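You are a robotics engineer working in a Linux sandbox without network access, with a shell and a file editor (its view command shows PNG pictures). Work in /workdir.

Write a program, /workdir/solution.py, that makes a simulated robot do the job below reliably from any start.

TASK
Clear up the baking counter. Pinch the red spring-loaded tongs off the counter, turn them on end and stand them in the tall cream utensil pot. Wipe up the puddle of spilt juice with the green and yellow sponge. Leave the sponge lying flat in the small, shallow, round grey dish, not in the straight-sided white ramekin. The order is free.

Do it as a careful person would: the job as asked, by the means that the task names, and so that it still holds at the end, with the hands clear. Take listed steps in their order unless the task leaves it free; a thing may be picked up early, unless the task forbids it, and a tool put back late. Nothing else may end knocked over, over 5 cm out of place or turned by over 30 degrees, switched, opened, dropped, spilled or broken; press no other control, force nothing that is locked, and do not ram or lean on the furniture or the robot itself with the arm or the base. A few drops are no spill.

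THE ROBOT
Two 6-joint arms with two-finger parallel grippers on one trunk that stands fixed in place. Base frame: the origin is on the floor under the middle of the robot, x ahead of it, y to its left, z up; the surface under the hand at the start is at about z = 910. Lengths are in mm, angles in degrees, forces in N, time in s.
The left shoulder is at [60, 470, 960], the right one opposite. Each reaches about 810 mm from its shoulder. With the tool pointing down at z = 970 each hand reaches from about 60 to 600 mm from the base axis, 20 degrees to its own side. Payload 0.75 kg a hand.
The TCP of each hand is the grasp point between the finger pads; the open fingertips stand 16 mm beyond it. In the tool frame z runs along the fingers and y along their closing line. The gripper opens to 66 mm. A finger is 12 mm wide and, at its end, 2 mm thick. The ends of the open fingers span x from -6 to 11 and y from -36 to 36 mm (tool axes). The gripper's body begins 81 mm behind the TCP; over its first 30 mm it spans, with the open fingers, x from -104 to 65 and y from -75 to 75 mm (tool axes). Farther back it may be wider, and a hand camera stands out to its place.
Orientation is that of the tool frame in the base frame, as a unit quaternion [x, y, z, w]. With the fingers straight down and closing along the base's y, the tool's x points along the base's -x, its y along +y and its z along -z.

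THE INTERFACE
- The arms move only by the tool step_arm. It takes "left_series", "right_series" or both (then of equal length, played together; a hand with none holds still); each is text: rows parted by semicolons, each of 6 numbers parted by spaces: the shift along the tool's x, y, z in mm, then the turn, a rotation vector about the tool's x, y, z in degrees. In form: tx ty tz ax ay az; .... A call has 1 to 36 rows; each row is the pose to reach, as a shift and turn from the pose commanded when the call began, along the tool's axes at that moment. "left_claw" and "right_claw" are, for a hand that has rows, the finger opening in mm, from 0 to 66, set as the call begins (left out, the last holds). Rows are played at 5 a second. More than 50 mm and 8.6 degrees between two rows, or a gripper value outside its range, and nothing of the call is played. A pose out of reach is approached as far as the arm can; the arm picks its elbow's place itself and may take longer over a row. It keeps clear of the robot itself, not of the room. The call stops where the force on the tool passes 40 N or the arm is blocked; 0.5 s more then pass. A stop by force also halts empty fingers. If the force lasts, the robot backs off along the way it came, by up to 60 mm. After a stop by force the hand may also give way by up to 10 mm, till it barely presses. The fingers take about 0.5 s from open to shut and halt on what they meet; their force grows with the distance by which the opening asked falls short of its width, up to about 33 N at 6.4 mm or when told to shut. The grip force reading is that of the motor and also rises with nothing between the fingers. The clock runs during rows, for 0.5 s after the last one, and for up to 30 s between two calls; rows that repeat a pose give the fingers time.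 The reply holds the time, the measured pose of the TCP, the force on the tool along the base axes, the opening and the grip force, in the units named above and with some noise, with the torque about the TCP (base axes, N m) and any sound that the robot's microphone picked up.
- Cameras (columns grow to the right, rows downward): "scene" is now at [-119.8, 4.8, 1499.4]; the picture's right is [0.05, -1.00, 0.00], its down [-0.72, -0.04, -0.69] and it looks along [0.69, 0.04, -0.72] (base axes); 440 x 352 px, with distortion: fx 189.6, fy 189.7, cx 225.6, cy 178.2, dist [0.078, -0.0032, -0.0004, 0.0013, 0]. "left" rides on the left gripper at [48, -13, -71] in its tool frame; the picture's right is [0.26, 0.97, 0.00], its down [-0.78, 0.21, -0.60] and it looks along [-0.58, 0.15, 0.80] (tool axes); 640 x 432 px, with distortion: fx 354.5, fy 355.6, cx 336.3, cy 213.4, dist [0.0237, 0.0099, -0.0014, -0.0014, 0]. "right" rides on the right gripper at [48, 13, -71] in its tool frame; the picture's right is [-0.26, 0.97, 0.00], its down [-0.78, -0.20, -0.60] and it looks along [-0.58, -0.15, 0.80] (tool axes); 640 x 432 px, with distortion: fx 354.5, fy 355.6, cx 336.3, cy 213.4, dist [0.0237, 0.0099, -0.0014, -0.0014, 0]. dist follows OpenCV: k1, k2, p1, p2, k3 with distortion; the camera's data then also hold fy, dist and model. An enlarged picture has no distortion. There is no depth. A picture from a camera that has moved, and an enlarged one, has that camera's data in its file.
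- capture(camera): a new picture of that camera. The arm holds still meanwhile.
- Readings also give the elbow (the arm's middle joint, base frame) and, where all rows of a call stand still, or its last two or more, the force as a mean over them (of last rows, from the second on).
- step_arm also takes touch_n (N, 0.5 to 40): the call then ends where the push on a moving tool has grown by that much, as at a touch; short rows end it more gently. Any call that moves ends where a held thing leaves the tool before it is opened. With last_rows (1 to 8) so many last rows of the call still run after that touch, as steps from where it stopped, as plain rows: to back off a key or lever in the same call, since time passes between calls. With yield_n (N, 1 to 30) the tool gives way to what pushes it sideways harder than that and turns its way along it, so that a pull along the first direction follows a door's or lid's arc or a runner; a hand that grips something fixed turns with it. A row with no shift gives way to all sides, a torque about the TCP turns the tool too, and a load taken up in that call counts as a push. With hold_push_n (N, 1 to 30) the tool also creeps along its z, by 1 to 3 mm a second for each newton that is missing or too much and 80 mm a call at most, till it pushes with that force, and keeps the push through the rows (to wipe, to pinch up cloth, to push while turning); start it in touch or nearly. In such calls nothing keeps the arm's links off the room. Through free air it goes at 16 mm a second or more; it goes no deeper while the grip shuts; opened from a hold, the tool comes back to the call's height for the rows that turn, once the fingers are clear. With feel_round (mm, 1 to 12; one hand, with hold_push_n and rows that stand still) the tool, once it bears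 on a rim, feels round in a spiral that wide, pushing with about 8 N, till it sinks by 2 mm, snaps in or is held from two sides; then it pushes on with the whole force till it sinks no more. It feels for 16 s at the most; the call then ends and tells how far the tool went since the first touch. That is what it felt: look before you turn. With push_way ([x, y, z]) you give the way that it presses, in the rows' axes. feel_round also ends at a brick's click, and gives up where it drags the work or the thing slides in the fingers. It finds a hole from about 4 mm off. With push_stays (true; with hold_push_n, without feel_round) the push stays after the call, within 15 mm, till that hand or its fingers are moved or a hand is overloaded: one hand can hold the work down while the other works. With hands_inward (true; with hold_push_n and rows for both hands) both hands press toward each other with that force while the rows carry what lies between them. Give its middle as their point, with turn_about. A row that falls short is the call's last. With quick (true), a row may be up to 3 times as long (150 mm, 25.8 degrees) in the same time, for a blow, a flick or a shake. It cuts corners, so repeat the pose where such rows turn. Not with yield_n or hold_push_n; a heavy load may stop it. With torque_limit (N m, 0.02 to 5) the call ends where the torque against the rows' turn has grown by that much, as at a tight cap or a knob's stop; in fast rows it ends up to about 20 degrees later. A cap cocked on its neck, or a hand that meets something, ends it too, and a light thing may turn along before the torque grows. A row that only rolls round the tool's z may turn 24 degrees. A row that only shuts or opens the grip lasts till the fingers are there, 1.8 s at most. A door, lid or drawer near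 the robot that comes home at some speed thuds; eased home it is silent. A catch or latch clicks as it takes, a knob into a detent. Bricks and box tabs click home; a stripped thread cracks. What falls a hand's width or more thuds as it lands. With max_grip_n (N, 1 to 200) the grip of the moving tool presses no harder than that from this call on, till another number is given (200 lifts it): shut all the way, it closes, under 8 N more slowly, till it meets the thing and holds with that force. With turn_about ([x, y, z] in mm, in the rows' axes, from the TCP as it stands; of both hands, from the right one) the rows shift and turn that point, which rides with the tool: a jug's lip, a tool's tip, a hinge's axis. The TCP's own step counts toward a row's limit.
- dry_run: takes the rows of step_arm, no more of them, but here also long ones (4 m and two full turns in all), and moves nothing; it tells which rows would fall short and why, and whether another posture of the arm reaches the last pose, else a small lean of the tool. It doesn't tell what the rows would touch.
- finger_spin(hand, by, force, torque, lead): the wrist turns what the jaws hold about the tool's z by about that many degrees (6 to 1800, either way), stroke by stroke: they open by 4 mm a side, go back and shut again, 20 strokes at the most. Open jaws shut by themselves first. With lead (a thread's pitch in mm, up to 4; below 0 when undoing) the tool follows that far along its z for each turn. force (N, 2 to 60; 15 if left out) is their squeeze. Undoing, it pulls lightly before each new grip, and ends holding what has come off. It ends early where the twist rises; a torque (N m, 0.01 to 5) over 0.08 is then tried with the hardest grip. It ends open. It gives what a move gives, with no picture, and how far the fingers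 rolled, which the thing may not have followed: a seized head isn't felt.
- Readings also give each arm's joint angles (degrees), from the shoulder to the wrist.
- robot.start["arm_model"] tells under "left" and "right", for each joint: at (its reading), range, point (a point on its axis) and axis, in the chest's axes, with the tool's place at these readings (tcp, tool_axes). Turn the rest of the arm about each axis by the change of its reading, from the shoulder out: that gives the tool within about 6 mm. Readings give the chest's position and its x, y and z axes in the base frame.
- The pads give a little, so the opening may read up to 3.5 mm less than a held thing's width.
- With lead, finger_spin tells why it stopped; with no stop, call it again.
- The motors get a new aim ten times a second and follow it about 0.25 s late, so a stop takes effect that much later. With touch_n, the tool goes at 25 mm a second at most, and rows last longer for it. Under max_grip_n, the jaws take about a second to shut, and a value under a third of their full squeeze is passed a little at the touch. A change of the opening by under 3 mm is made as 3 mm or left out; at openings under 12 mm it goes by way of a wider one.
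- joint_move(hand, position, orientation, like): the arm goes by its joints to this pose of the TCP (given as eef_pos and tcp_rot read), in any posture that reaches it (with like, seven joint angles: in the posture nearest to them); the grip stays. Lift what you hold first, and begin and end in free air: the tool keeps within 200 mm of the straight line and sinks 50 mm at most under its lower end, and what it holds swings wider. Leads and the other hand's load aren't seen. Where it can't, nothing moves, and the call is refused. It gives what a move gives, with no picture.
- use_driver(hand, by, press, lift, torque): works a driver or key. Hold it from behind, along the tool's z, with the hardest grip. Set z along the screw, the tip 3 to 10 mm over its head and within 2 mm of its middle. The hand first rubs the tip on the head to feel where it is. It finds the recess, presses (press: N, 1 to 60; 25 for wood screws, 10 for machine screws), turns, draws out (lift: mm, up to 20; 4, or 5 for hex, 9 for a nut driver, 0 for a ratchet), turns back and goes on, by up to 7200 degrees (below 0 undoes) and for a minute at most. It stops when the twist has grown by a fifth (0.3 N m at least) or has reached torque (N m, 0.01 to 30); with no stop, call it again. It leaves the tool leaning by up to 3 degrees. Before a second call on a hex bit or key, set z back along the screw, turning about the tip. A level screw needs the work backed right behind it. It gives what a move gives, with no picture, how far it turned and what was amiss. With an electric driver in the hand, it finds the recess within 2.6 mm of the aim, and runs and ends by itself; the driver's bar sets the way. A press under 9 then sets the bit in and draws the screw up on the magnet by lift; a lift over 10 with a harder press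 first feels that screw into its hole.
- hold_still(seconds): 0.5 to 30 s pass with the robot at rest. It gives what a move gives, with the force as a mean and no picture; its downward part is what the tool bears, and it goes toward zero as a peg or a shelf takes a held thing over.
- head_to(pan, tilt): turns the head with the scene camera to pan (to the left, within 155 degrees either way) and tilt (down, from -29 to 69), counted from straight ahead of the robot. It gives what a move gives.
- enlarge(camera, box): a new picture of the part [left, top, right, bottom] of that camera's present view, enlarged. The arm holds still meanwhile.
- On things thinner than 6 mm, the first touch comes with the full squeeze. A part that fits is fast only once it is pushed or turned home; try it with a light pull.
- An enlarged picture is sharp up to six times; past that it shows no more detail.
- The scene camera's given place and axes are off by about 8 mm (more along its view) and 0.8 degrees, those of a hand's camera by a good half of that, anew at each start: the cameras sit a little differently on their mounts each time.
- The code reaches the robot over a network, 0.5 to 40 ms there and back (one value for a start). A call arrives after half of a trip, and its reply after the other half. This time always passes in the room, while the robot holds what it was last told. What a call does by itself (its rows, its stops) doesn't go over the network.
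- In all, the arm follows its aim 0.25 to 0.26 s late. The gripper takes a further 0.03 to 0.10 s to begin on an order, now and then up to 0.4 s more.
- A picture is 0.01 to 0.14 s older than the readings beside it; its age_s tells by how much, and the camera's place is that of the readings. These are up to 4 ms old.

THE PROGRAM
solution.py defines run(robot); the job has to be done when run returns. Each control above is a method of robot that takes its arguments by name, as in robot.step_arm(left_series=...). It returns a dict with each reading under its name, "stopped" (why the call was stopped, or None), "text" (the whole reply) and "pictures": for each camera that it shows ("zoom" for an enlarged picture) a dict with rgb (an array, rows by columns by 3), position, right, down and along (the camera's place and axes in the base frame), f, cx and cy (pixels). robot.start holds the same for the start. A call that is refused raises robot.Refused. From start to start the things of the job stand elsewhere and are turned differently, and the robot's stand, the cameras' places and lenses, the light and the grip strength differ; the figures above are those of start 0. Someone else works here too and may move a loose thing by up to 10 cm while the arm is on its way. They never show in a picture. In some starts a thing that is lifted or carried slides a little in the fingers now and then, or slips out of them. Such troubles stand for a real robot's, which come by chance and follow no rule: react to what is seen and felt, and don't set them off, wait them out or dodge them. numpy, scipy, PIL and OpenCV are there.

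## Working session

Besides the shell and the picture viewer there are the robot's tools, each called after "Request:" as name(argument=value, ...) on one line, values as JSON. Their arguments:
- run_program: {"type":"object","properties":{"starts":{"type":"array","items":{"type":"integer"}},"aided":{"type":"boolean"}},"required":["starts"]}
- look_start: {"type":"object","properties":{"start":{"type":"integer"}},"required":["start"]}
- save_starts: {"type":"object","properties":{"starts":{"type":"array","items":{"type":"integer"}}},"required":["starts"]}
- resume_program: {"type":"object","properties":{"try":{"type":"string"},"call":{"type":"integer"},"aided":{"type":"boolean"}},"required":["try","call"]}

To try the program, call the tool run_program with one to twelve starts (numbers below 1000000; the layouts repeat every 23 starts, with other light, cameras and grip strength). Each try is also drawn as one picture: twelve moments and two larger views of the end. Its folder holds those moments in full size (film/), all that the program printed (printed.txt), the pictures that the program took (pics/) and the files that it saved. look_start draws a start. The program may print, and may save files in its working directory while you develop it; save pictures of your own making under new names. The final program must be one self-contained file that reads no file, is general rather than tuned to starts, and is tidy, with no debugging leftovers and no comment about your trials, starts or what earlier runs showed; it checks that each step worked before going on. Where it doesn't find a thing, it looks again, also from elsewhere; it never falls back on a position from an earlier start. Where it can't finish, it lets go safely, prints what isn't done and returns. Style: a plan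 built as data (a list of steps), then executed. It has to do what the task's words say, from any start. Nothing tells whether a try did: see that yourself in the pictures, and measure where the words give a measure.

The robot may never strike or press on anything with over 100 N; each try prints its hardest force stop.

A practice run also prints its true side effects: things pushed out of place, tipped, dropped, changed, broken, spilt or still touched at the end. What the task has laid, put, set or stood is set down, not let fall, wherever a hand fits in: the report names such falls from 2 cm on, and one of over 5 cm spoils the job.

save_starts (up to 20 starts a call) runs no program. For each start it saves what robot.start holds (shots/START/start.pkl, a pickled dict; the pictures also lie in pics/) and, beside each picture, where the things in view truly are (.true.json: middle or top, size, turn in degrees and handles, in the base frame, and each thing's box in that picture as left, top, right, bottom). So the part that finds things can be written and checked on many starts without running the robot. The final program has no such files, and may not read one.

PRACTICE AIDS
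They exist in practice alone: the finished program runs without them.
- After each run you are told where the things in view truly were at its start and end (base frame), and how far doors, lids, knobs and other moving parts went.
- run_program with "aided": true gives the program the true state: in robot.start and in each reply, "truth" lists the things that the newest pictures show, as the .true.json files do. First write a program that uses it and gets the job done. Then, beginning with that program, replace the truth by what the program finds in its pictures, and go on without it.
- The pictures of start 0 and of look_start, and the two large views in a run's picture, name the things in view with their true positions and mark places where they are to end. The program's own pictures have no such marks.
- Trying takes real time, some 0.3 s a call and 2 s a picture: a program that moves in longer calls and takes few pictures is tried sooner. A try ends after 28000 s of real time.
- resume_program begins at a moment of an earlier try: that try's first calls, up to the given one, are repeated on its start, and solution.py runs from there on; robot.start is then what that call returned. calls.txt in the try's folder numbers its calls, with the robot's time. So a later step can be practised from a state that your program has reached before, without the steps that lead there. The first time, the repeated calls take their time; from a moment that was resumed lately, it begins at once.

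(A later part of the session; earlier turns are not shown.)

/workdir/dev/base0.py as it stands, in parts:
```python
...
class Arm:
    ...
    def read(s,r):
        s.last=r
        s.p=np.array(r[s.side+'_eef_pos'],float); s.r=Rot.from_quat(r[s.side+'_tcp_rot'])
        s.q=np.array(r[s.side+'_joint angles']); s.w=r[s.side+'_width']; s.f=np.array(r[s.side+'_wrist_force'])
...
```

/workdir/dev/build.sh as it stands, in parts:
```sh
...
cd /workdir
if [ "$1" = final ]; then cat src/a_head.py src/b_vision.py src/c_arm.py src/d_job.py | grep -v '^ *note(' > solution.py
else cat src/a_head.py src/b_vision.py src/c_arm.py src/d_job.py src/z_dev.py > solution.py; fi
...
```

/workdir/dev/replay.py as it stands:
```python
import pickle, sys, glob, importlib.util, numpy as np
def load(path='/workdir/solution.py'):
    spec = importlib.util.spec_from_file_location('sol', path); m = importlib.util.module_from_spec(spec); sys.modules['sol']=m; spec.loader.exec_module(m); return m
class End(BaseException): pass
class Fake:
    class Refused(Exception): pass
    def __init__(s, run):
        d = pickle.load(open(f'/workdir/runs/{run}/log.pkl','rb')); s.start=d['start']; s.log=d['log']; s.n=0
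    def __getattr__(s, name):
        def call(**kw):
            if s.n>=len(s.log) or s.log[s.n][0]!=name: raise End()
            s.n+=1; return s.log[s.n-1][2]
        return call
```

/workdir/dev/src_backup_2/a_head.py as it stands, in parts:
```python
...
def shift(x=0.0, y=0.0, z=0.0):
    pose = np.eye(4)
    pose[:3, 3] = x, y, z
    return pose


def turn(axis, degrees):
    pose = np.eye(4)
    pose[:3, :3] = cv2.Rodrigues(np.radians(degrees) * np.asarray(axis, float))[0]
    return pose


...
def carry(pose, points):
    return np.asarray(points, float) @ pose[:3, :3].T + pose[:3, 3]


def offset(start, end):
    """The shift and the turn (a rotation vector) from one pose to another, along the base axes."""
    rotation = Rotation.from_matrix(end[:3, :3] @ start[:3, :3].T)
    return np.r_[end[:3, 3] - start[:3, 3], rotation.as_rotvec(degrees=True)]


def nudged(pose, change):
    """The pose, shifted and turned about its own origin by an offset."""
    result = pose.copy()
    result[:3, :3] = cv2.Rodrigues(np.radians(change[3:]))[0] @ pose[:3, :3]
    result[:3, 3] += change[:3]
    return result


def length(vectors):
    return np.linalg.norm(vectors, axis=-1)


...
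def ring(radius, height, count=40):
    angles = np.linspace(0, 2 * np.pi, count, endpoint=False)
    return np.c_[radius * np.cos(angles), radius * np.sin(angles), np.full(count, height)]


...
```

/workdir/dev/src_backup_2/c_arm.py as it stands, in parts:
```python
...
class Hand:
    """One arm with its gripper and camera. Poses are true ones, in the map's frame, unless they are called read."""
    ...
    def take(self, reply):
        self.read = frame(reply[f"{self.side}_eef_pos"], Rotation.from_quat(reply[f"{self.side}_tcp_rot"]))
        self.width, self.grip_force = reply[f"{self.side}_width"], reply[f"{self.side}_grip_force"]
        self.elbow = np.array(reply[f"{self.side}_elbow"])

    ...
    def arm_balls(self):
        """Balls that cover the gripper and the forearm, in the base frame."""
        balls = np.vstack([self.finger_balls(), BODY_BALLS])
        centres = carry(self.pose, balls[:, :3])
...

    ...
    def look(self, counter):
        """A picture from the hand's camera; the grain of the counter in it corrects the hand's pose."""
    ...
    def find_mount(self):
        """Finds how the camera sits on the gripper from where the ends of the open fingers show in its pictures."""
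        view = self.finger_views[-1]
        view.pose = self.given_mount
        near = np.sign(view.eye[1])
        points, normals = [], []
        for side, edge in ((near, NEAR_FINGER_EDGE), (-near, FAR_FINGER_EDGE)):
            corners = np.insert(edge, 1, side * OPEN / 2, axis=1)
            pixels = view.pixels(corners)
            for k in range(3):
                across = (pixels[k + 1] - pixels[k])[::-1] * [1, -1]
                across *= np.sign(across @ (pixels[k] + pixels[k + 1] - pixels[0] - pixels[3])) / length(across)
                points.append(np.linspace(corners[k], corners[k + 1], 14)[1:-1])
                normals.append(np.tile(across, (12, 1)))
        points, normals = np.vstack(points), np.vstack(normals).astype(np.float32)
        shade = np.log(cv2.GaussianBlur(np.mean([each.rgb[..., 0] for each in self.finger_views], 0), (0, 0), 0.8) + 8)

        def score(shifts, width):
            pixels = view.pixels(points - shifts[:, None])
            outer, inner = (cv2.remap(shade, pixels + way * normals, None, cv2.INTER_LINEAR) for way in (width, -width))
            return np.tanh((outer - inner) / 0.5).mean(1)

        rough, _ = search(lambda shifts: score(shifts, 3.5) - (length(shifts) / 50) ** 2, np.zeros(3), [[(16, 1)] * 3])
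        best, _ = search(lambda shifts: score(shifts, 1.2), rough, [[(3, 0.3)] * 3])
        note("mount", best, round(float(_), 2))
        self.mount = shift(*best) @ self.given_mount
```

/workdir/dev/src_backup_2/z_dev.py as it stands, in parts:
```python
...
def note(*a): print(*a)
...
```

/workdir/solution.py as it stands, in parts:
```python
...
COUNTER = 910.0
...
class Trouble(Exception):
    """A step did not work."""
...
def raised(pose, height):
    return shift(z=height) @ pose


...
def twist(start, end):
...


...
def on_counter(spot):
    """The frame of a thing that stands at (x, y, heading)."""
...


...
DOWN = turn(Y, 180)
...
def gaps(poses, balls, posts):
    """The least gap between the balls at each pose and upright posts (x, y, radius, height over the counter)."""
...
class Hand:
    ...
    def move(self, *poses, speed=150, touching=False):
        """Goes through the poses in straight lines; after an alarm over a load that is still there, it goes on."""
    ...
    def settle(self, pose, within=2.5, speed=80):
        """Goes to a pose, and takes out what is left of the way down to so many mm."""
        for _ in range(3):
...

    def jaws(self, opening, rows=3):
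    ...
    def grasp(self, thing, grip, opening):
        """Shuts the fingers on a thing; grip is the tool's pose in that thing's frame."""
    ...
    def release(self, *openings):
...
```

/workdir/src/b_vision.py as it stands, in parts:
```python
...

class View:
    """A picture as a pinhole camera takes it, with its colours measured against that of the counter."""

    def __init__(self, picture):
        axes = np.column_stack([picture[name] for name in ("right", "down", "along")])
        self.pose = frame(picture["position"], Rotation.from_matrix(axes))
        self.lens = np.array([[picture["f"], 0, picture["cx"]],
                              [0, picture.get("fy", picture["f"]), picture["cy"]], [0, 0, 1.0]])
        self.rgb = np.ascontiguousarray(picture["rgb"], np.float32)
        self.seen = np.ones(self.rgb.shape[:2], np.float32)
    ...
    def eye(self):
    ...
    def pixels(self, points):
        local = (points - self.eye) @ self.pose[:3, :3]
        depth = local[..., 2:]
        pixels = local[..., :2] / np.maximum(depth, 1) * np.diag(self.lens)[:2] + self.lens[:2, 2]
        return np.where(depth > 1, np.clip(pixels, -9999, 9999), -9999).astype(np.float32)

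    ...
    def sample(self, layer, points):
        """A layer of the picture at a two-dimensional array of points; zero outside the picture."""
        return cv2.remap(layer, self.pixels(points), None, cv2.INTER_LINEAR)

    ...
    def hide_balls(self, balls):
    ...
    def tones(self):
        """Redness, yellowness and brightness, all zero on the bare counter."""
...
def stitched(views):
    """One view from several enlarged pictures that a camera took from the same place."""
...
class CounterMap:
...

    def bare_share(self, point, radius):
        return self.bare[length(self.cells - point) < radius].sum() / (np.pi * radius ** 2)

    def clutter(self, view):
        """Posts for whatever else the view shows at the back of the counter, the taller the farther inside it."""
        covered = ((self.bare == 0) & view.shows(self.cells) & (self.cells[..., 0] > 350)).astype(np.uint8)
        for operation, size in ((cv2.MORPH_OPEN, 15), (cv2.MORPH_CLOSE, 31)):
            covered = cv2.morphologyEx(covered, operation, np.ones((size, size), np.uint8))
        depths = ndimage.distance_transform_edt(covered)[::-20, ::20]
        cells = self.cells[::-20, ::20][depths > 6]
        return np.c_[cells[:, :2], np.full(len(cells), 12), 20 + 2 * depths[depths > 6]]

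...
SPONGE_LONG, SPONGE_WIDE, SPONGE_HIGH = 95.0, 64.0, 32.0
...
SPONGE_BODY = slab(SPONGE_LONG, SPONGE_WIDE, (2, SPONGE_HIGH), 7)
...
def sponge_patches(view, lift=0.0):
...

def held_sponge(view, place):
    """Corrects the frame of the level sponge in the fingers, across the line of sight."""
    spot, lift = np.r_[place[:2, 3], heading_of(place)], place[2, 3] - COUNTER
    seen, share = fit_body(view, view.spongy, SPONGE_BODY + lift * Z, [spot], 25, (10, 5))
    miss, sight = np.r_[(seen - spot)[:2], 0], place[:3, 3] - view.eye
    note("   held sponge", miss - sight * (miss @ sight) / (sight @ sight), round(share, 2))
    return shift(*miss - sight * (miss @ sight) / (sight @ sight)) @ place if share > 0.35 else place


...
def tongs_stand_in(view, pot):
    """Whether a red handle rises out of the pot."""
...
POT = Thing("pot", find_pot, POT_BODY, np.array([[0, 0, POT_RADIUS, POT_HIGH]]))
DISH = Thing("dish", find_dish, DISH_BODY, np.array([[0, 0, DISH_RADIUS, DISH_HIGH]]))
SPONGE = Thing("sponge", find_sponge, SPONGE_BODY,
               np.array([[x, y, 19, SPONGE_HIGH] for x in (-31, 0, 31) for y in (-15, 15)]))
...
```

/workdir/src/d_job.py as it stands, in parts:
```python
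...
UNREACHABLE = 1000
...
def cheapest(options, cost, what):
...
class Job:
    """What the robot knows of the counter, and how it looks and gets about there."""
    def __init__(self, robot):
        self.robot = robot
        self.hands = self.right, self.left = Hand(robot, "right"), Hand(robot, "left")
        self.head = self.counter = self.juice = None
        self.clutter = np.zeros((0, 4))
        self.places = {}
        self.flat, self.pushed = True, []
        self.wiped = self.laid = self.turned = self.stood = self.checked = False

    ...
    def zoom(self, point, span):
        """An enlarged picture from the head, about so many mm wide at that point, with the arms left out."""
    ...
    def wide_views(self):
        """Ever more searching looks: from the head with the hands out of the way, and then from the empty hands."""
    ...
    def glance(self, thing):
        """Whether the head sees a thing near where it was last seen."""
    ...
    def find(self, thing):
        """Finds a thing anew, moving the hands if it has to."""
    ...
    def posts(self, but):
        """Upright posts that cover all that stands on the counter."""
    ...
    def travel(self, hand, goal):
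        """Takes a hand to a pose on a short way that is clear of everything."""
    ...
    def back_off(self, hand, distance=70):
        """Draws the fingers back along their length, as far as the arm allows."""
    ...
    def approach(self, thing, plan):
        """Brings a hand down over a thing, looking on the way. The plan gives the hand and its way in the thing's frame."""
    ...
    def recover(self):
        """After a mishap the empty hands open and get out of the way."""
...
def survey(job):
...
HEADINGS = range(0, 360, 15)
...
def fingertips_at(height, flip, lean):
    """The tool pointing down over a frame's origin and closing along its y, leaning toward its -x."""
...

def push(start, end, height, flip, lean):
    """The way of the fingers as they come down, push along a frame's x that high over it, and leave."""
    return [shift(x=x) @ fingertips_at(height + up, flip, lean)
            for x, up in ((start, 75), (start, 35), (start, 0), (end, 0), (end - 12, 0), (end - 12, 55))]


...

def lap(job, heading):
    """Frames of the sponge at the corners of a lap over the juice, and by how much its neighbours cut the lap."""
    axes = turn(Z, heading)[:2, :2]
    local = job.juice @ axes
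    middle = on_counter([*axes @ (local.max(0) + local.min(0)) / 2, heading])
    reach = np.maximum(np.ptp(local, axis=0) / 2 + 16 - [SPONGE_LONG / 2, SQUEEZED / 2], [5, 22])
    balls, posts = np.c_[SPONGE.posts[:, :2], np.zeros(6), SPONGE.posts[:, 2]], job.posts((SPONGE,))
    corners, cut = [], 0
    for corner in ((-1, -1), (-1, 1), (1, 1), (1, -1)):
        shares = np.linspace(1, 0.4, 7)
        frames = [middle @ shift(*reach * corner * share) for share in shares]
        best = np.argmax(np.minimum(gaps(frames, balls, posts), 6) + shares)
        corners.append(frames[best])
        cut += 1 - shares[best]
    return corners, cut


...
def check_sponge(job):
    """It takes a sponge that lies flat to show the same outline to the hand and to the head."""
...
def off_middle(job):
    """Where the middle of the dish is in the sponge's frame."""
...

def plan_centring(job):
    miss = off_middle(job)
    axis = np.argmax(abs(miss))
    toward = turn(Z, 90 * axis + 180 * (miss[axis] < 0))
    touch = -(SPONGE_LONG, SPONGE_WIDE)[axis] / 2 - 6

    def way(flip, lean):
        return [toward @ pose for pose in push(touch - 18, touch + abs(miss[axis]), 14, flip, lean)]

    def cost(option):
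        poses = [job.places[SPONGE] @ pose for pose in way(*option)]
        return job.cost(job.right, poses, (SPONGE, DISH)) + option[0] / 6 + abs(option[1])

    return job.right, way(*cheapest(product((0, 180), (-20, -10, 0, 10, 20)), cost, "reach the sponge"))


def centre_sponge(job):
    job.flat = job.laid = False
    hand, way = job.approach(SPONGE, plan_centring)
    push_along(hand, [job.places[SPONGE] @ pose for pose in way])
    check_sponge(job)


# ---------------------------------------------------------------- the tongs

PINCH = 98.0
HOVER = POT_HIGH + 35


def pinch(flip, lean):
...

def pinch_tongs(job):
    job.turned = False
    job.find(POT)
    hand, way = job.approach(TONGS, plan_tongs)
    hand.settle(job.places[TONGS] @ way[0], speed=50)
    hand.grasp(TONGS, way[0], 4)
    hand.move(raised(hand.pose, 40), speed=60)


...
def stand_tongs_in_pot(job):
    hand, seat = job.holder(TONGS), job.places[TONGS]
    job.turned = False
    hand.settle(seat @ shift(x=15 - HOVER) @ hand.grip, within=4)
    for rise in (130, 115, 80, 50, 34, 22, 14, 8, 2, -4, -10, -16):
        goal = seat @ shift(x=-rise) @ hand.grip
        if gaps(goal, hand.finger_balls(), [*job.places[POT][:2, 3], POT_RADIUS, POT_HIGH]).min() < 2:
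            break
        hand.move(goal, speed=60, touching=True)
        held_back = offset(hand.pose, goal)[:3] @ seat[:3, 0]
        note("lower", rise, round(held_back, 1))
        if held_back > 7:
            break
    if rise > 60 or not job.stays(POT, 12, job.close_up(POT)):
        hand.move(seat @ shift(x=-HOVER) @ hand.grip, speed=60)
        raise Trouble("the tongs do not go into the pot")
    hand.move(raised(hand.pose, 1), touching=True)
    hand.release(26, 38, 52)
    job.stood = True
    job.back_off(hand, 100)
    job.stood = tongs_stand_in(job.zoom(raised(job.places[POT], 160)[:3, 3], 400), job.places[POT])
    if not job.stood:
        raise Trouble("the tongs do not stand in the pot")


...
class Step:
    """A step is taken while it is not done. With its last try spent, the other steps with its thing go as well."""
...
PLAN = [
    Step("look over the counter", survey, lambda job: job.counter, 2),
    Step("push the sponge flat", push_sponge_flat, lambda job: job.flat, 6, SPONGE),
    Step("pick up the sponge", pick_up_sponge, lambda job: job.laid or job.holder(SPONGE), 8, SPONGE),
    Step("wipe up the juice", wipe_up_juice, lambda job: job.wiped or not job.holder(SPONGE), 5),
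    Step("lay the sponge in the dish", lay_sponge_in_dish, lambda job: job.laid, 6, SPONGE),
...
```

```bash
cd /workdir; for d in runs/02[789]_* runs/031_*; do echo -n "$(basename $d | sed 's/_start/:/') "; grep "^lower" $d/printed.txt | awk '{printf "%s ", $3}'; grep "^lower" $d/printed.txt | tail -1 | awk '{printf "@%s ", $2}'; grep "truth tongs" $d/printed.txt | tail -2 | head -1 | sed 's/.*None//'; done
```

```text
027:10 0.8 1.5 1.2 2.7 2.7 2.3 4.7 2.9 4.6 3.1 3.6 @-10  [915.0, 1188.0]
027:11 -11.0 -14.4 -14.2 -9.3 -6.1 -1.4 0.5 1.2 0.9 0.2 3.0 8.8 @-16  [913.0, 1187.0]
027:12 0.1 -3.0 -3.5 -3.0 -4.4 -2.6 -3.5 0.1 -3.2 -2.6 -3.3 1.7 @-16  [914.0, 1187.0]
027:13 -0.4 0.1 1.6 2.5 1.2 1.8 1.2 2.1 2.0 6.6 12.4 @-10  [913.0, 1186.0]
027:4 -2.8 -3.1 0.3 -0.9 -0.9 -0.4 -1.7 1.2 4.3 10.2 @-4  [913.0, 1187.0]
027:7 -0.5 0.1 -5.8 -4.1 -3.7 -3.3 0.9 -4.5 0.5 4.7 10.6 @-10  [913.0, 1186.0]
027:8 -0.3 1.6 -2.8 -1.6 -2.9 -2.7 0.2 -2.6 -2.2 0.7 6.5 12.2 @-16  [914.0, 1186.0]
027:9 2.8 2.4 -0.5 0.2 -0.4 0.4 0.2 -0.1 -0.4 5.3 11.2 @-10  [913.0, 1187.0]
028:12 -0.2 -3.2 -4.0 -3.4 -3.2 -2.5 -2.1 -2.7 -2.3 -2.9 -2.7 2.5 @-16  [914.0, 1187.0]
028:14 -0.5 1.2 -2.1 -2.5 -3.1 -3.1 -2.7 -3.0 -2.8 -0.1 5.7 11.4 @-16  [914.0, 1184.0]
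028:15 -1.1 0.2 -0.3 1.0 1.3 0.5 0.7 1.2 1.0 1.4 0.2 1.9 @-16  [913.0, 1187.0]
028:16 1.1 -1.3 -1.8 -1.7 -2.1 -1.9 -1.8 -2.6 -0.7 5.1 @-4  [913.0, 1186.0]
028:17 -0.1 -0.6 0.8 -0.2 0.2 -0.6 -0.1 0.2 0.1 3.6 9.6 @-10  [913.0, 1186.0]
028:18 -1.5 0.2 -1.8 -0.6 -0.6 -0.6 -0.8 1.6 7.4 @2  [913.0, 1187.0]
029:0 -1.1 0.3 0.1 -0.9 -0.5 -0.7 -0.2 4.2 10.1 @2  [913.0, 1186.0]
029:19 -1.1 -1.2 -1.3 -0.6 -1.3 -3.1 -2.6 -3.4 -1.9 1.2 6.7 10.9 @-16  [913.0, 1188.0]
029:20 -0.0 1.0 -1.2 -1.5 0.6 0.7 0.2 -0.7 -0.6 3.0 8.7 @-10  [914.0, 1186.0]
029:21 -0.1 0.7 -2.1 -2.5 -2.2 -1.9 -1.8 -3.1 -2.1 -2.5 -0.4 5.6 @-16  [914.0, 1186.0]
029:22 -0.9 -2.1 -2.8 -2.0 -2.1 -3.0 -2.9 -3.1 -3.4 -2.1 3.7 9.4 @-16  [913.0, 1187.0]
029:24 -0.1 -0.3 1.2 -0.2 -0.2 0.3 0.1 0.6 -0.2 5.5 11.5 @-10  [914.0, 1186.0]
029:25 0.0 4.0 -0.1 0.7 2.0 0.6 0.1 0.6 3.2 @2  [913.0, 1186.0]
029:26 -0.4 -1.0 3.5 -1.9 -0.3 -0.9 -0.3 0.1 0.5 0.5 -0.0 1.8 @-16  [914.0, 1186.0]
031:0 -1.6 -0.0 -0.4 -0.7 -0.6 -0.4 -0.0 2.7 8.7 @2  [913.0, 1187.0]
031:13 -3.1 -2.7 0.2 -0.1 -0.6 -0.8 -0.3 -0.4 2.1 7.9 @-4  [914.0, 1183.0]
031:27 -0.0 -0.4 -3.3 -4.5 -4.7 -5.0 -1.5 1.0 7.0 13.0 @-4  [913.0, 1187.0]
031:28 0.5 -0.2 1.2 -0.1 -0.9 -1.0 -0.5 -0.2 -0.5 -0.7 5.1 10.9 @-16  [913.0, 1186.0]
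031:29 0.4 0.1 0.2 0.6 -0.7 0.2 0.4 0.5 0.5 0.1 4.0 9.7 @-16  [914.0, 1186.0]
031:30 1.8 3.0 -6.5 -5.1 -5.8 -1.0 -4.2 -1.9 -4.7 1.2 7.5 @-10  [913.0, 1186.0]
031:31 -1.2 -2.0 1.3 -0.0 -0.1 0.1 1.0 2.1 0.9 0.8 6.2 12.1 @-16  [913.0, 1187.0]
031:9 -0.6 -0.7 -3.0 -3.2 -3.3 -3.3 -2.3 -3.5 -2.1 2.7 8.7 @-10  [913.0, 1187.0]
```

```bash
cd /workdir; python3 - <<'E'
p='src/b_vision.py'; s=open(p).read()
s=s.replace("return np.where(depth > 1, np.clip(pixels, -9999, 9999), -9999).astype(np.float32)","return np.where(depth > 1, np.clip(pixels, -9999, 9999), -9999)")
s=s.replace("return cv2.remap(layer, self.pixels(points), None, cv2.INTER_LINEAR)","return at_pixels(layer, self.pixels(points))")
s=s.replace('''class View:
    """A picture as''','''def at_pixels(layer, pixels):
    return cv2.remap(layer, pixels.astype(np.float32), None, cv2.INTER_LINEAR)


class View:
    """A picture as''')
new='''def askew_sponge(views, near):
    """The sponge in any posture, from how far its patch reaches in each view: a frame in its middle, z to the green."""
    body, ways = SPONGE_BODY - SPONGE_HIGH / 2 * Z, ring(1, 0, 24)[:, :2].T
    patches = []
    for view in views:
        labels = ndimage.label((view.spongy > 0.25) & (view.seen > 0.99))[0]
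        nearby = cv2.remap(labels.astype(np.float32), view.pixels(near + ring(1, 0)[:, None] * np.arange(45)[:, None]).astype(np.float32), None, cv2.INTER_NEAREST).astype(int)
        if nearby.any():
            pixels = np.argwhere(labels == np.bincount(nearby[nearby > 0]).argmax())[:, ::-1]
            patches.append((view, (pixels @ ways).max(0)))
    if len(patches) < 2:
        return None

    def misfit(trial):
        points = carry(nudged(shift(*near), trial), body)
        beyond = np.concatenate([((view.pixels(points) @ ways).max(0) - reach) * length(view.eye - near) / view.lens[0, 0]
                                 for view, reach in patches])
        return np.where(beyond > 0, 2 * np.sqrt(1 + abs(beyond)) - 2, beyond)

    fit = min((least_squares(misfit, np.r_[0, 0, 0, offset(np.eye(4), turn(Z, heading) @ turn(axis, 70))[3:]], loss="soft_l1", max_nfev=30)
               for heading in range(0, 360, 45) for axis in (X, Y)), key=lambda fit: fit.cost)
    place = nudged(shift(*near), fit.x)
    note("   askew", place[:3, 3], place[:3, 2], "misfit", np.median(abs(fit.fun)), np.mean(abs(fit.fun)))
    faces = carry(place, [[0, 0, SPONGE_HIGH / 2], [0, 0, -SPONGE_HIGH / 2]])
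    facing = [(view.eye - near) @ place[:3, 2] / length(view.eye - near) for view, _ in patches]
    view = patches[np.argmax(np.abs(facing))][0]
    front = max(facing, key=abs) > 0
    green = view.sample(view.tones[2], faces[None])[0, int(not front)] < 0.2
    return place if green == front else place @ turn(X, 180)


def held_sponge('''
s=s.replace("def held_sponge(",new)
open(p,'w').write(s)
p='src/c_arm.py'; s=open(p).read()
s=s.replace("cv2.remap(shade, pixels + way * normals, None, cv2.INTER_LINEAR)","at_pixels(shade, pixels + way * normals)").replace("np.vstack(normals).astype(np.float32)","np.vstack(normals)")
open(p,'w').write(s)
E
bash dev/build.sh
cat > /tmp/ask.py <<'E'
import sys,glob,os,pickle,time; sys.path.insert(0,'/workdir/dev')
from replay import *
import cv2
S=load(); S.note=lambda *a: print(*a) if 'askew' in a[0] else None
np.set_printoptions(precision=2)
class R:
    def __init__(s,start): s.start=start
    def capture(s,**k): return s.rep
rows=[]
for run,calls in (('029_start0',(65,70,72)),('030_start0',(57,59)),('030_start0',(98,100)),('030_start13',(47,49)),('030_start9',(46,48)),('032_start1',None),('032_start18',None)):
    f=Fake(run); job=S.Job(f); S.survey(job); r=R(f.start); hand=S.Hand(r,'right'); views=[]
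    if calls is None:
        lo,hi=(113,128) if run.endswith('1') else (140,156)
        calls=[i+1 for i,(n,k,rep) in enumerate(f.log) if lo<=i+1<=hi and (n=='capture' and k['camera']=='right')]+[lo+1]
    for i,(n,k,rep) in enumerate(f.log[:max(calls)]):
        if n=='step_arm': hand.take(rep)
        if n=='capture' and k['camera']=='right': r.rep=rep; v=hand.look(job.counter)
        elif n=='enlarge': v=S.View(rep['pictures']['zoom']); v.white=job.head.white; v.hide_balls(hand.arm_balls())
        if i+1 in calls:
            views.append(v)
            for t in rep['truth']:
                if t['name']=='sponge': tr=t
    off=job.places[S.POT][:3,3]-[*[t for t in f.log[1][2]['truth'] if t['name']=='utensil pot'][0]['centre'][:2],910]
    c=np.array(tr['centre'])+off; print(run,calls,'truth',c,tr['top_z'])
    t=time.time(); pl=S.askew_sponge(views,np.r_[c[:2]+[15,-10],950]); print('   top',S.carry(pl,S.SPONGE_BODY-[0,0,16])[:,2].max().round(),round(time.time()-t,1),'s')
    ims=[]
    for v in views[:3]:
        im=v.rgb.clip(0,255).astype(np.uint8).copy()
        for k,col in ((0,(255,0,0)),(1,(0,255,255))):
            pts=v.pixels(S.carry(pl,S.SPONGE_BODY[16*k:16*k+16]-[0,0,16])); cv2.polylines(im,[pts.astype(np.int32)],True,col,1)
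        m=v.pixels(pl[:3,3]); rad=int(90*v.lens[0,0]/S.length(v.eye-c)); 
        ims.append(cv2.resize(cv2.getRectSubPix(im,(2*rad,2*rad),tuple(map(float,m))),(210,210),interpolation=cv2.INTER_AREA))
    while len(ims)<3: ims.append(np.zeros((210,210,3),np.uint8))
    rows.append(np.vstack(ims))
cv2.imwrite('/workdir/view/a.png',np.hstack(rows)[...,::-1])
E
python3 /tmp/ask.py
```

```text
029_start0 (65, 70, 72) truth [ 409.8  -189.72  942.  ] 975.0
   askew [ 412.2  -194.81  941.88] [0.63 0.19 0.75] misfit 0.4202419484267572 0.9351461783541944
   top 976.0 0.3 s
030_start0 (57, 59) truth [ 325.29 -260.23  966.  ] 1010.0
   askew [ 326.16 -266.59  967.78] [ 0.98 -0.19  0.09] misfit 0.6606549729181435 2.4018469059447494
   top 1014.0 0.2 s
030_start0 (98, 100) truth [ 365.29 -262.23  943.  ] 975.0
   askew [ 367.4  -268.44  945.51] [-1.    0.01 -0.02] misfit 0.702058487611984 1.763854144042914
   top 979.0 0.2 s
030_start13 (47, 49) truth [ 427.18 -344.87  966.  ] 1008.0
   askew [ 418.3  -351.52  973.34] [-0.19  0.79  0.58] misfit 1.829990376714278 3.106004490218144
   top 1026.0 0.2 s
030_start9 (46, 48) truth [ 391.55 -250.02  974.  ] 1006.0
   askew [ 391.55 -257.53  975.17] [ 1.   -0.09 -0.03] misfit 0.650492690342675 2.463752309393326
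   top 1008.0 0.2 s
032_start1 [118, 120, 114] truth [ 454.15 -365.24  964.  ] 1014.0
   askew [ 433.59 -343.26 1025.59] [ 0.3  -0.85 -0.43] misfit 8.049365267510105 10.150329016804436
   top 1079.0 0.3 s
032_start18 [145, 147, 141] truth [ 394.87 -380.61  943.  ] 975.0Traceback (most recent call last):
  File "/tmp/ask.py", line 25, in <module>
    t=time.time(); pl=S.askew_sponge(views,np.r_[c[:2]+[15,-10],950]); print('   top',S.carry(pl,S.SPONGE_BODY-[0,0,16])[:,2].max().round(),round(time.time()-t,1),'s')
                                                                                      ~~~~~~~^^^^^^^^^^^^^^^^^^^^^^^^^^^
  File "/workdir/solution.py", line 57, in carry
    return np.asarray(points, float) @ pose[:3, :3].T + pose[:3, 3]
                                       ~~~~^^^^^^^^
TypeError: 'NoneType' object is not subscriptable
```

View /workdir/view/a.png

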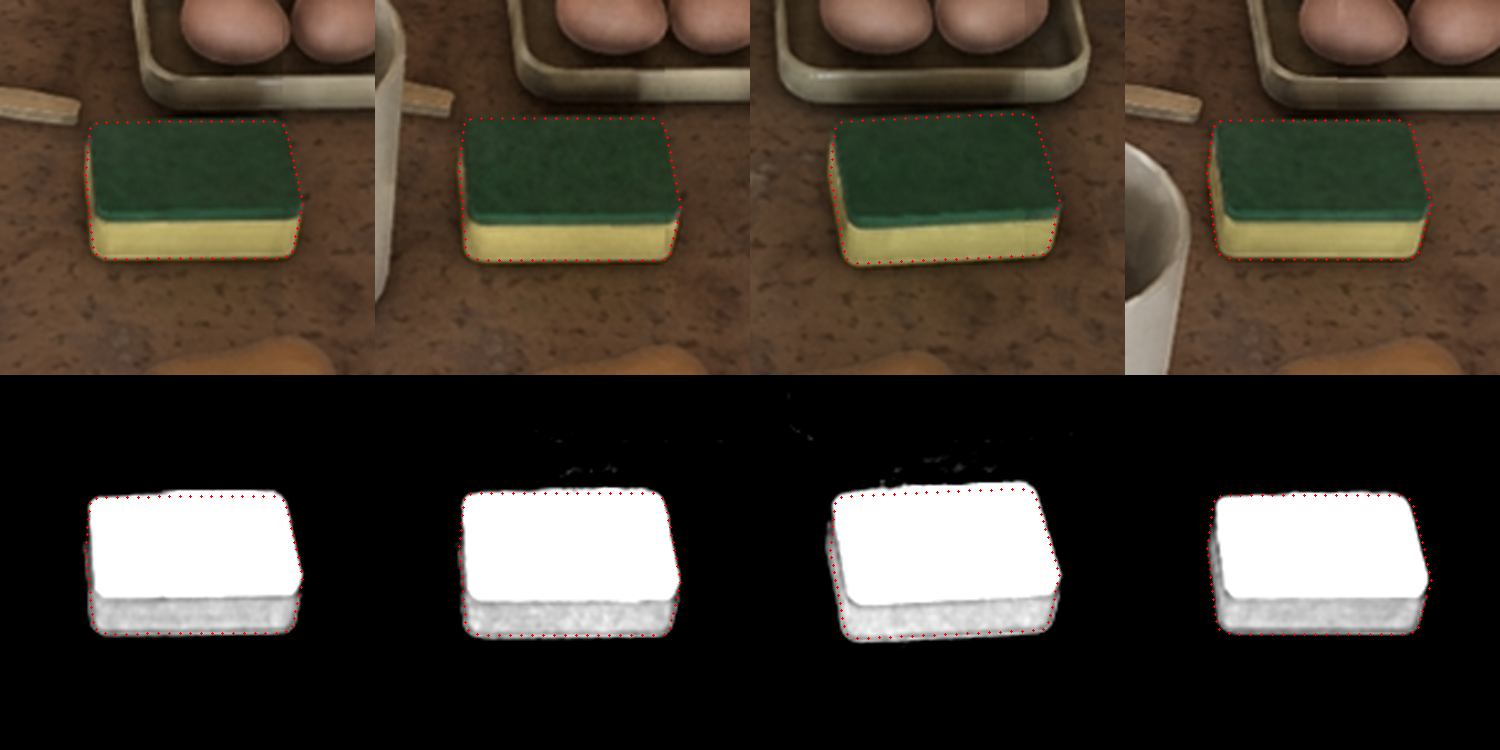

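```bash
cd /workdir; sed -i "s/; print('   top',S.carry/\n    if pl is None: pl=S.shift(*c)\n    print('   top',S.carry/" /tmp/ask.py; python3 /tmp/ask.py | tail -3
```

```text
   top 1079.0 0.3 s
032_start18 [145, 147, 141] truth [ 394.87 -380.61  943.  ] 975.0
   top 959.0 0.0 s
```

View /workdir/view/a.png

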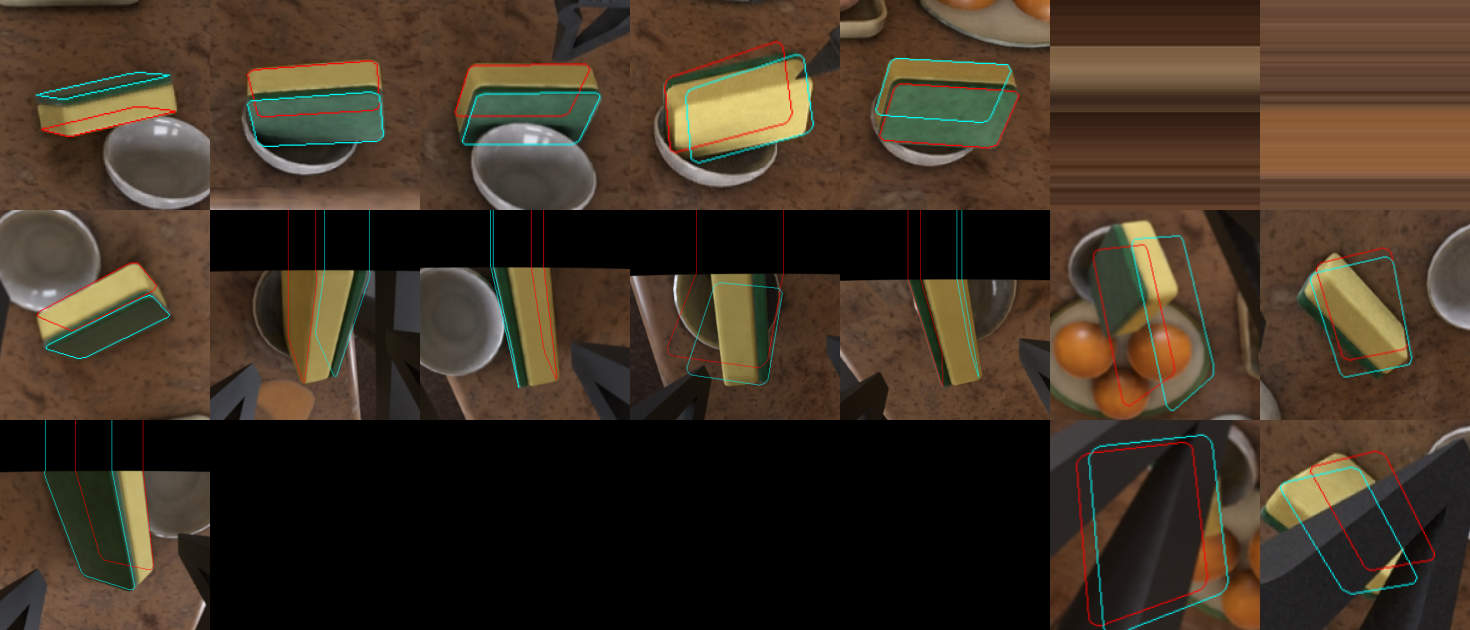

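```bash
cd /workdir; python3 - <<'E'
p='src/b_vision.py'; s=open(p).read()
old=s[s.index("def askew_sponge"):s.index("def held_sponge(")]
new='''def askew_sponge(views, near):
    """The frame of the sponge in any posture, from how far its patch reaches in views from several sides."""
    ways, outlines = ring(1, 0, 24)[:, :2].T, []
    for view in views:
        labels = ndimage.label((view.spongy > 0.25) & (view.seen > 0.99))[0]
        pixels, scale = np.argwhere(labels)[:, ::-1], length(view.eye - near) / view.lens[0, 0]
        labels = labels[labels > 0]
        nearby = labels[length(pixels - view.pixels(near)) * scale < 45]
        if len(nearby):
            outlines.append((view, (pixels[labels == np.bincount(nearby).argmax()] @ ways).max(0), scale))
    if len(outlines) < 2:
        return None

    def place(trial):
        return nudged(shift(*near), trial) @ shift(z=-SPONGE_HIGH / 2)

    def misfit(trial):
        points = carry(place(trial), SPONGE_BODY)
        beyond = np.concatenate([((view.pixels(points) @ ways).max(0) - reach) * scale for view, reach, scale in outlines])
        return np.minimum(beyond, 2 * np.sqrt(1 + abs(beyond)) - 2)

    seeds = [offset(np.eye(4), turn(Z, heading) @ turn(axis, 70)) for heading in range(0, 360, 45) for axis in (X, Y)]
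    fit = min((least_squares(misfit, seed, loss="soft_l1", max_nfev=30) for seed in seeds), key=lambda fit: fit.cost)
    note("   askew", carry(place(fit.x), [0, 0, 16]), place(fit.x)[:3, 2], "misfit", np.median(abs(fit.fun)), np.mean(abs(fit.fun)))
    if np.median(abs(fit.fun)) > 2.5:
        return None

    def greenness(place):
        """How much greener the views show the top face than the bottom face."""
        faces = carry(place, [[[0, 0, SPONGE_HIGH], [0, 0, 0]]])
        sights = [(view, (view.eye - near) @ place[:3, 2] / length(view.eye - near)) for view, _, _ in outlines]
        return sum(facing * (-0.35 - view.sample(view.tones[0], faces)[0, int(facing < 0)]) for view, facing in sights)

    return max(place(fit.x), place(fit.x) @ shift(z=SPONGE_HIGH) @ turn(X, 180), key=greenness)


'''
s=s.replace(old,new)
old=s[s.index("    def bare_share"):s.index("    def clutter")]
s=s.replace(old,"")
open(p,'w').write(s)

p='src/d_job.py'; s=open(p).read()
old=s[s.index("def push(start"):s.index("def lap(job")]
new='''def look_round_sponge(job):
    """Finds the frame of the sponge however it stands, with the head and with the hand from two more sides."""
    hand = job.right
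    middle = next((middle for view in job.wide_views() for middle in sponge_patches(view)
                   if length(job.clutter[:, :2] - middle).min(initial=99) > 20), None)
    if middle is None:
        raise Trouble("the sponge is nowhere to be seen")
    near = np.r_[middle, COUNTER + SPONGE_HIGH]
    job.places[SPONGE] = shift(*near)
    job.glance(DISH)
    views = [job.zoom(near, 300)]
    for side in (-1, 1):
        poses = [shift(*near) @ turn(Z, side * heading) @ turn(Y, -lean) @ shift(-60, 0, 185) @ DOWN
                 for heading in (75, 60, 90, 45, 30) for lean in (15, 0)]
        job.travel(hand, cheapest(poses, lambda pose: job.cost(hand, [pose]), "look at the sponge"))
        views.append(hand.look(job.counter))
    place = askew_sponge(views, near)
    if place is None:
        raise Trouble("the sponge cannot be made out")
    return place


def by_the_faces(side, flip, slant=0):
    """The tool's pose in the frame of the sponge, with a finger on each face, coming from that side."""
    edge = 1 / np.max(abs(turn(Z, side)[:2, 0]) / [SPONGE_LONG / 2, SPONGE_WIDE / 2])
    return turn(Z, side) @ shift(edge - 28, 0, SPONGE_HIGH / 2) @ turn(Y, 90 + slant) @ fingertips_at(0, 90 + flip, 0)


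def tip_sponge_flat(job):
    """Takes a sponge that stands askew by its faces, leans it over on bare counter, green side up, and lets it go."""
    hand, place = job.right, look_round_sponge(job)
    if abs(place[2, 2]) > 0.95:
        job.flat = True
        return

    def grasp_cost(option):
        pose = place @ by_the_faces(*option)
        if pose[2, 2] > -0.5:
            return UNREACHABLE
        return job.cost(hand, [pose @ shift(z=-60), pose], (SPONGE,)) + abs(option[2]) + 40 * (1 + pose[2, 2])

    side, flip, slant = cheapest(product(HEADINGS, (0, 180), (-20, -10, 0, 10, 20)), grasp_cost, "reach the sponge")
    note("faces plan", side, flip, slant)
    goal = place @ by_the_faces(side, flip, slant)
    job.travel(hand, goal @ shift(z=-60))
    hand.look(job.counter)
    for back in (45, 0):
        hand.settle(goal @ shift(z=-back), within=4, speed=40)
    hand.grasp(SPONGE, by_the_faces(side, flip), 16)
    hand.move(raised(hand.pose, 45), speed=60)

    def leaning(spot):
        place = on_counter(spot) @ turn(Y, -50) @ turn(Z, -side)
        return raised(place, COUNTER - carry(place, SPONGE_BODY)[:, 2].min()) @ hand.grip

    def room(spot):
        return gaps(on_counter([*spot, 0]), np.array([[0, 0, 0, 50]]), job.posts(()))[0]

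    try:
        spot = max(product(range(340, 461, 20), range(-400, -99, 20)),
                   key=lambda spot: min(room(spot), 70) - length(spot - place[:2, 3]) / 20)
        goal = cheapest([leaning([*spot, heading]) for heading in HEADINGS],
                        lambda pose: job.cost(hand, [pose, pose @ shift(z=-70)]) + twist(hand.pose, pose) / 6, "set it down")
        job.travel(hand, raised(goal, 25))
        hand.move(goal, speed=40, touching=True)
    finally:
        hand.release()
    job.back_off(hand)
    job.find(SPONGE)
    job.flat = True


'''
s=s.replace(old,new)
s=s.replace("self.flat, self.pushed = True, []","self.flat = True")
s=s.replace('Step("push the sponge flat", push_sponge_flat, lambda job: job.flat, 6, SPONGE)','Step("tip the sponge flat", tip_sponge_flat, lambda job: job.flat, 5, SPONGE)')
old=s[s.index("def plan_centring"):s.index("# ---------------------------------------------------------------- the tongs")]
new='''def plan_centring(job):
    """The way of the fingers as they come down beside the sponge, push it toward the middle of the dish, and leave."""
    miss = off_middle(job)
    axis = np.argmax(abs(miss))
    toward = turn(Z, 90 * axis + 180 * (miss[axis] < 0)) @ shift(x=-(SPONGE_LONG, SPONGE_WIDE)[axis] / 2 - 10)
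    far = abs(miss[axis])

    def way(flip, lean):
        return [toward @ shift(x=x) @ fingertips_at(14 + up, flip, lean)
                for x, up in ((-14, 75), (-14, 35), (-14, 0), (far, 0), (far - 12, 0), (far - 12, 55))]

    def cost(option):
        poses = [job.places[SPONGE] @ pose for pose in way(*option)]
        return job.cost(job.right, poses, (SPONGE, DISH)) + option[0] / 6 + abs(option[1])

    return job.right, way(*cheapest(product((0, 180), (-20, -10, 0, 10, 20)), cost, "reach the sponge"))


def centre_sponge(job):
    job.flat = job.laid = False
    hand, way = job.approach(SPONGE, plan_centring)
    hand.jaws(36)
    for pose in way:
        hand.move(job.places[SPONGE] @ pose, speed=40, touching=True)
    hand.release()
    check_sponge(job)


'''
s=s.replace(old,new)
s=s.replace("for rise in (130, 115, 80, 50, 34, 22, 14, 8, 2, -4, -10, -16):","for rise in (130, 115, 80, 50, 34, 22, *range(14, -23, -6)):")
s=s.replace('''def pinch_tongs(job):
    job.turned = False
    job.find(POT)
''','''def see_tongs_stand(job):
    job.stood = tongs_stand_in(job.zoom(raised(job.places[POT], 160)[:3, 3], 400), job.places[POT])
    return job.stood


def pinch_tongs(job):
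    job.turned = False
    job.find(POT)
    if see_tongs_stand(job):
        return
''')
s=s.replace('''    job.stood = tongs_stand_in(job.zoom(raised(job.places[POT], 160)[:3, 3], 400), job.places[POT])
    if not job.stood:
''','''    if not see_tongs_stand(job):
''')
s=s.replace('''        job.stood = tongs_stand_in(job.zoom(raised(job.places[POT], 160)[:3, 3], 400), job.places[POT])
    job.checked''','''        see_tongs_stand(job)
    job.checked''')
open(p,'w').write(s)
E
bash dev/build.sh
cat > dev/exp_askew.py <<'E'

def _loop(job, plan):
    tries = Counter()
    while step := next((step for step in plan if not step.done(job)), None):
        note("=====", step.words)
        tries[step] += 1
        if tries[step] > step.tries: print("Could not: GIVE UP"); return False
        try: step.act(job)
        except Trouble as t:
            print("Could not", step.words, t); job.recover()
    return True
def _run(robot):
    job = Job(robot); survey(job); job.wiped = True; hand = job.right
    rng = np.random.default_rng(int(abs(job.head.eye.sum()) * 10) + SEED)
    for k in range(4):
        if not _loop(job, PLAN[:3]): break
        job.find(DISH)
        where = rng.choice(["dish", "dish", "beside"]); axis = rng.integers(2); angle = rng.choice([-1, 1]) * rng.uniform(50, 65)
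        print("##### cycle", k, where, "XY"[axis], round(angle))
        def pose(heading):
            place = job.places[DISH] @ turn(Z, heading) @ shift(x=0 if where == "dish" else 0, y=0 if where == "dish" else 75) @ shift(z=16) @ turn((X, Y)[axis], angle) @ shift(z=-16)
            return raised(place, COUNTER + (26 if where == "dish" else 8) - carry(place, SPONGE_BODY)[:, 2].min()) @ hand.grip
        goal = cheapest([pose(h) for h in HEADINGS], lambda p: job.cost(hand, [p, p @ shift(z=-70)], (DISH,)), "x")
        job.travel(hand, raised(goal, 35)); hand.move(goal, speed=40, touching=True); hand.release(); job.back_off(hand, 90)
        job.flat = False
    else: _loop(job, PLAN[:2])
E
cat dev/exp_askew.py >> solution.py; echo "SEED = 0" >> solution.py; python3 -m py_compile solution.py
cat > /tmp/r6.py <<'E'
import sys,glob,os; sys.path.insert(0,'/workdir/dev')
from replay import *
S=load(); out=[]
S.note=lambda *a: out.append(round(float(a[2]),2)) if 'tongs in pot' in a[0] else None
for run in sorted(glob.glob('/workdir/runs/02[789]_*')+glob.glob('/workdir/runs/031_*')):
    f=Fake(os.path.basename(run)); job=S.Job(f); S.survey(job)
    zs=[r for n,k,r in f.log if n=='enlarge']; pan=S.stitched([S.View(z['pictures']['zoom']) for z in zs[:4]]); pan.white=job.head.white
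    S.tongs_stand_in(pan,job.places[S.POT])
print(out)
E
python3 /tmp/r6.py; grep -h "tongs in pot" runs/02[789]*/printed.txt runs/03[13]*/printed.txt | awk '{printf "%.2f ", $NF}'
```

```text
[0.0, 0.0, 0.0, 0.0, 0.0, 0.0, 0.0, 0.0, 0.0, 0.0, 0.39, 0.44, 0.06, 0.0, 0.0, 0.0, 0.41, 0.0, 0.0, 0.0, 0.0, 0.0, 0.0, 0.0, 0.0, 0.0, 0.0, 0.0, 0.0, 0.0]
1.00 1.00 1.00 1.00 1.00 1.00 1.00 1.00 1.00 1.00 1.00 1.00 1.00 1.00 1.00 1.00 1.00 1.00 1.00 1.00 1.00 1.00 1.00 1.00 1.00 1.00 1.00 1.00 1.00 1.00 1.00 1.00 1.00 1.00 1.00 1.00 1.00 1.00 1.00 1.00 1.00 1.00 1.00 1.00 1.00 1.00 1.00 1.00 1.00 1.00 1.00 1.00 1.00 1.00 1.00 1.00 1.00 1.00 1.00 1.00 1.00 1.00 1.00 1.00 1.00 1.00 1.00 1.00 1.00 1.00 
```

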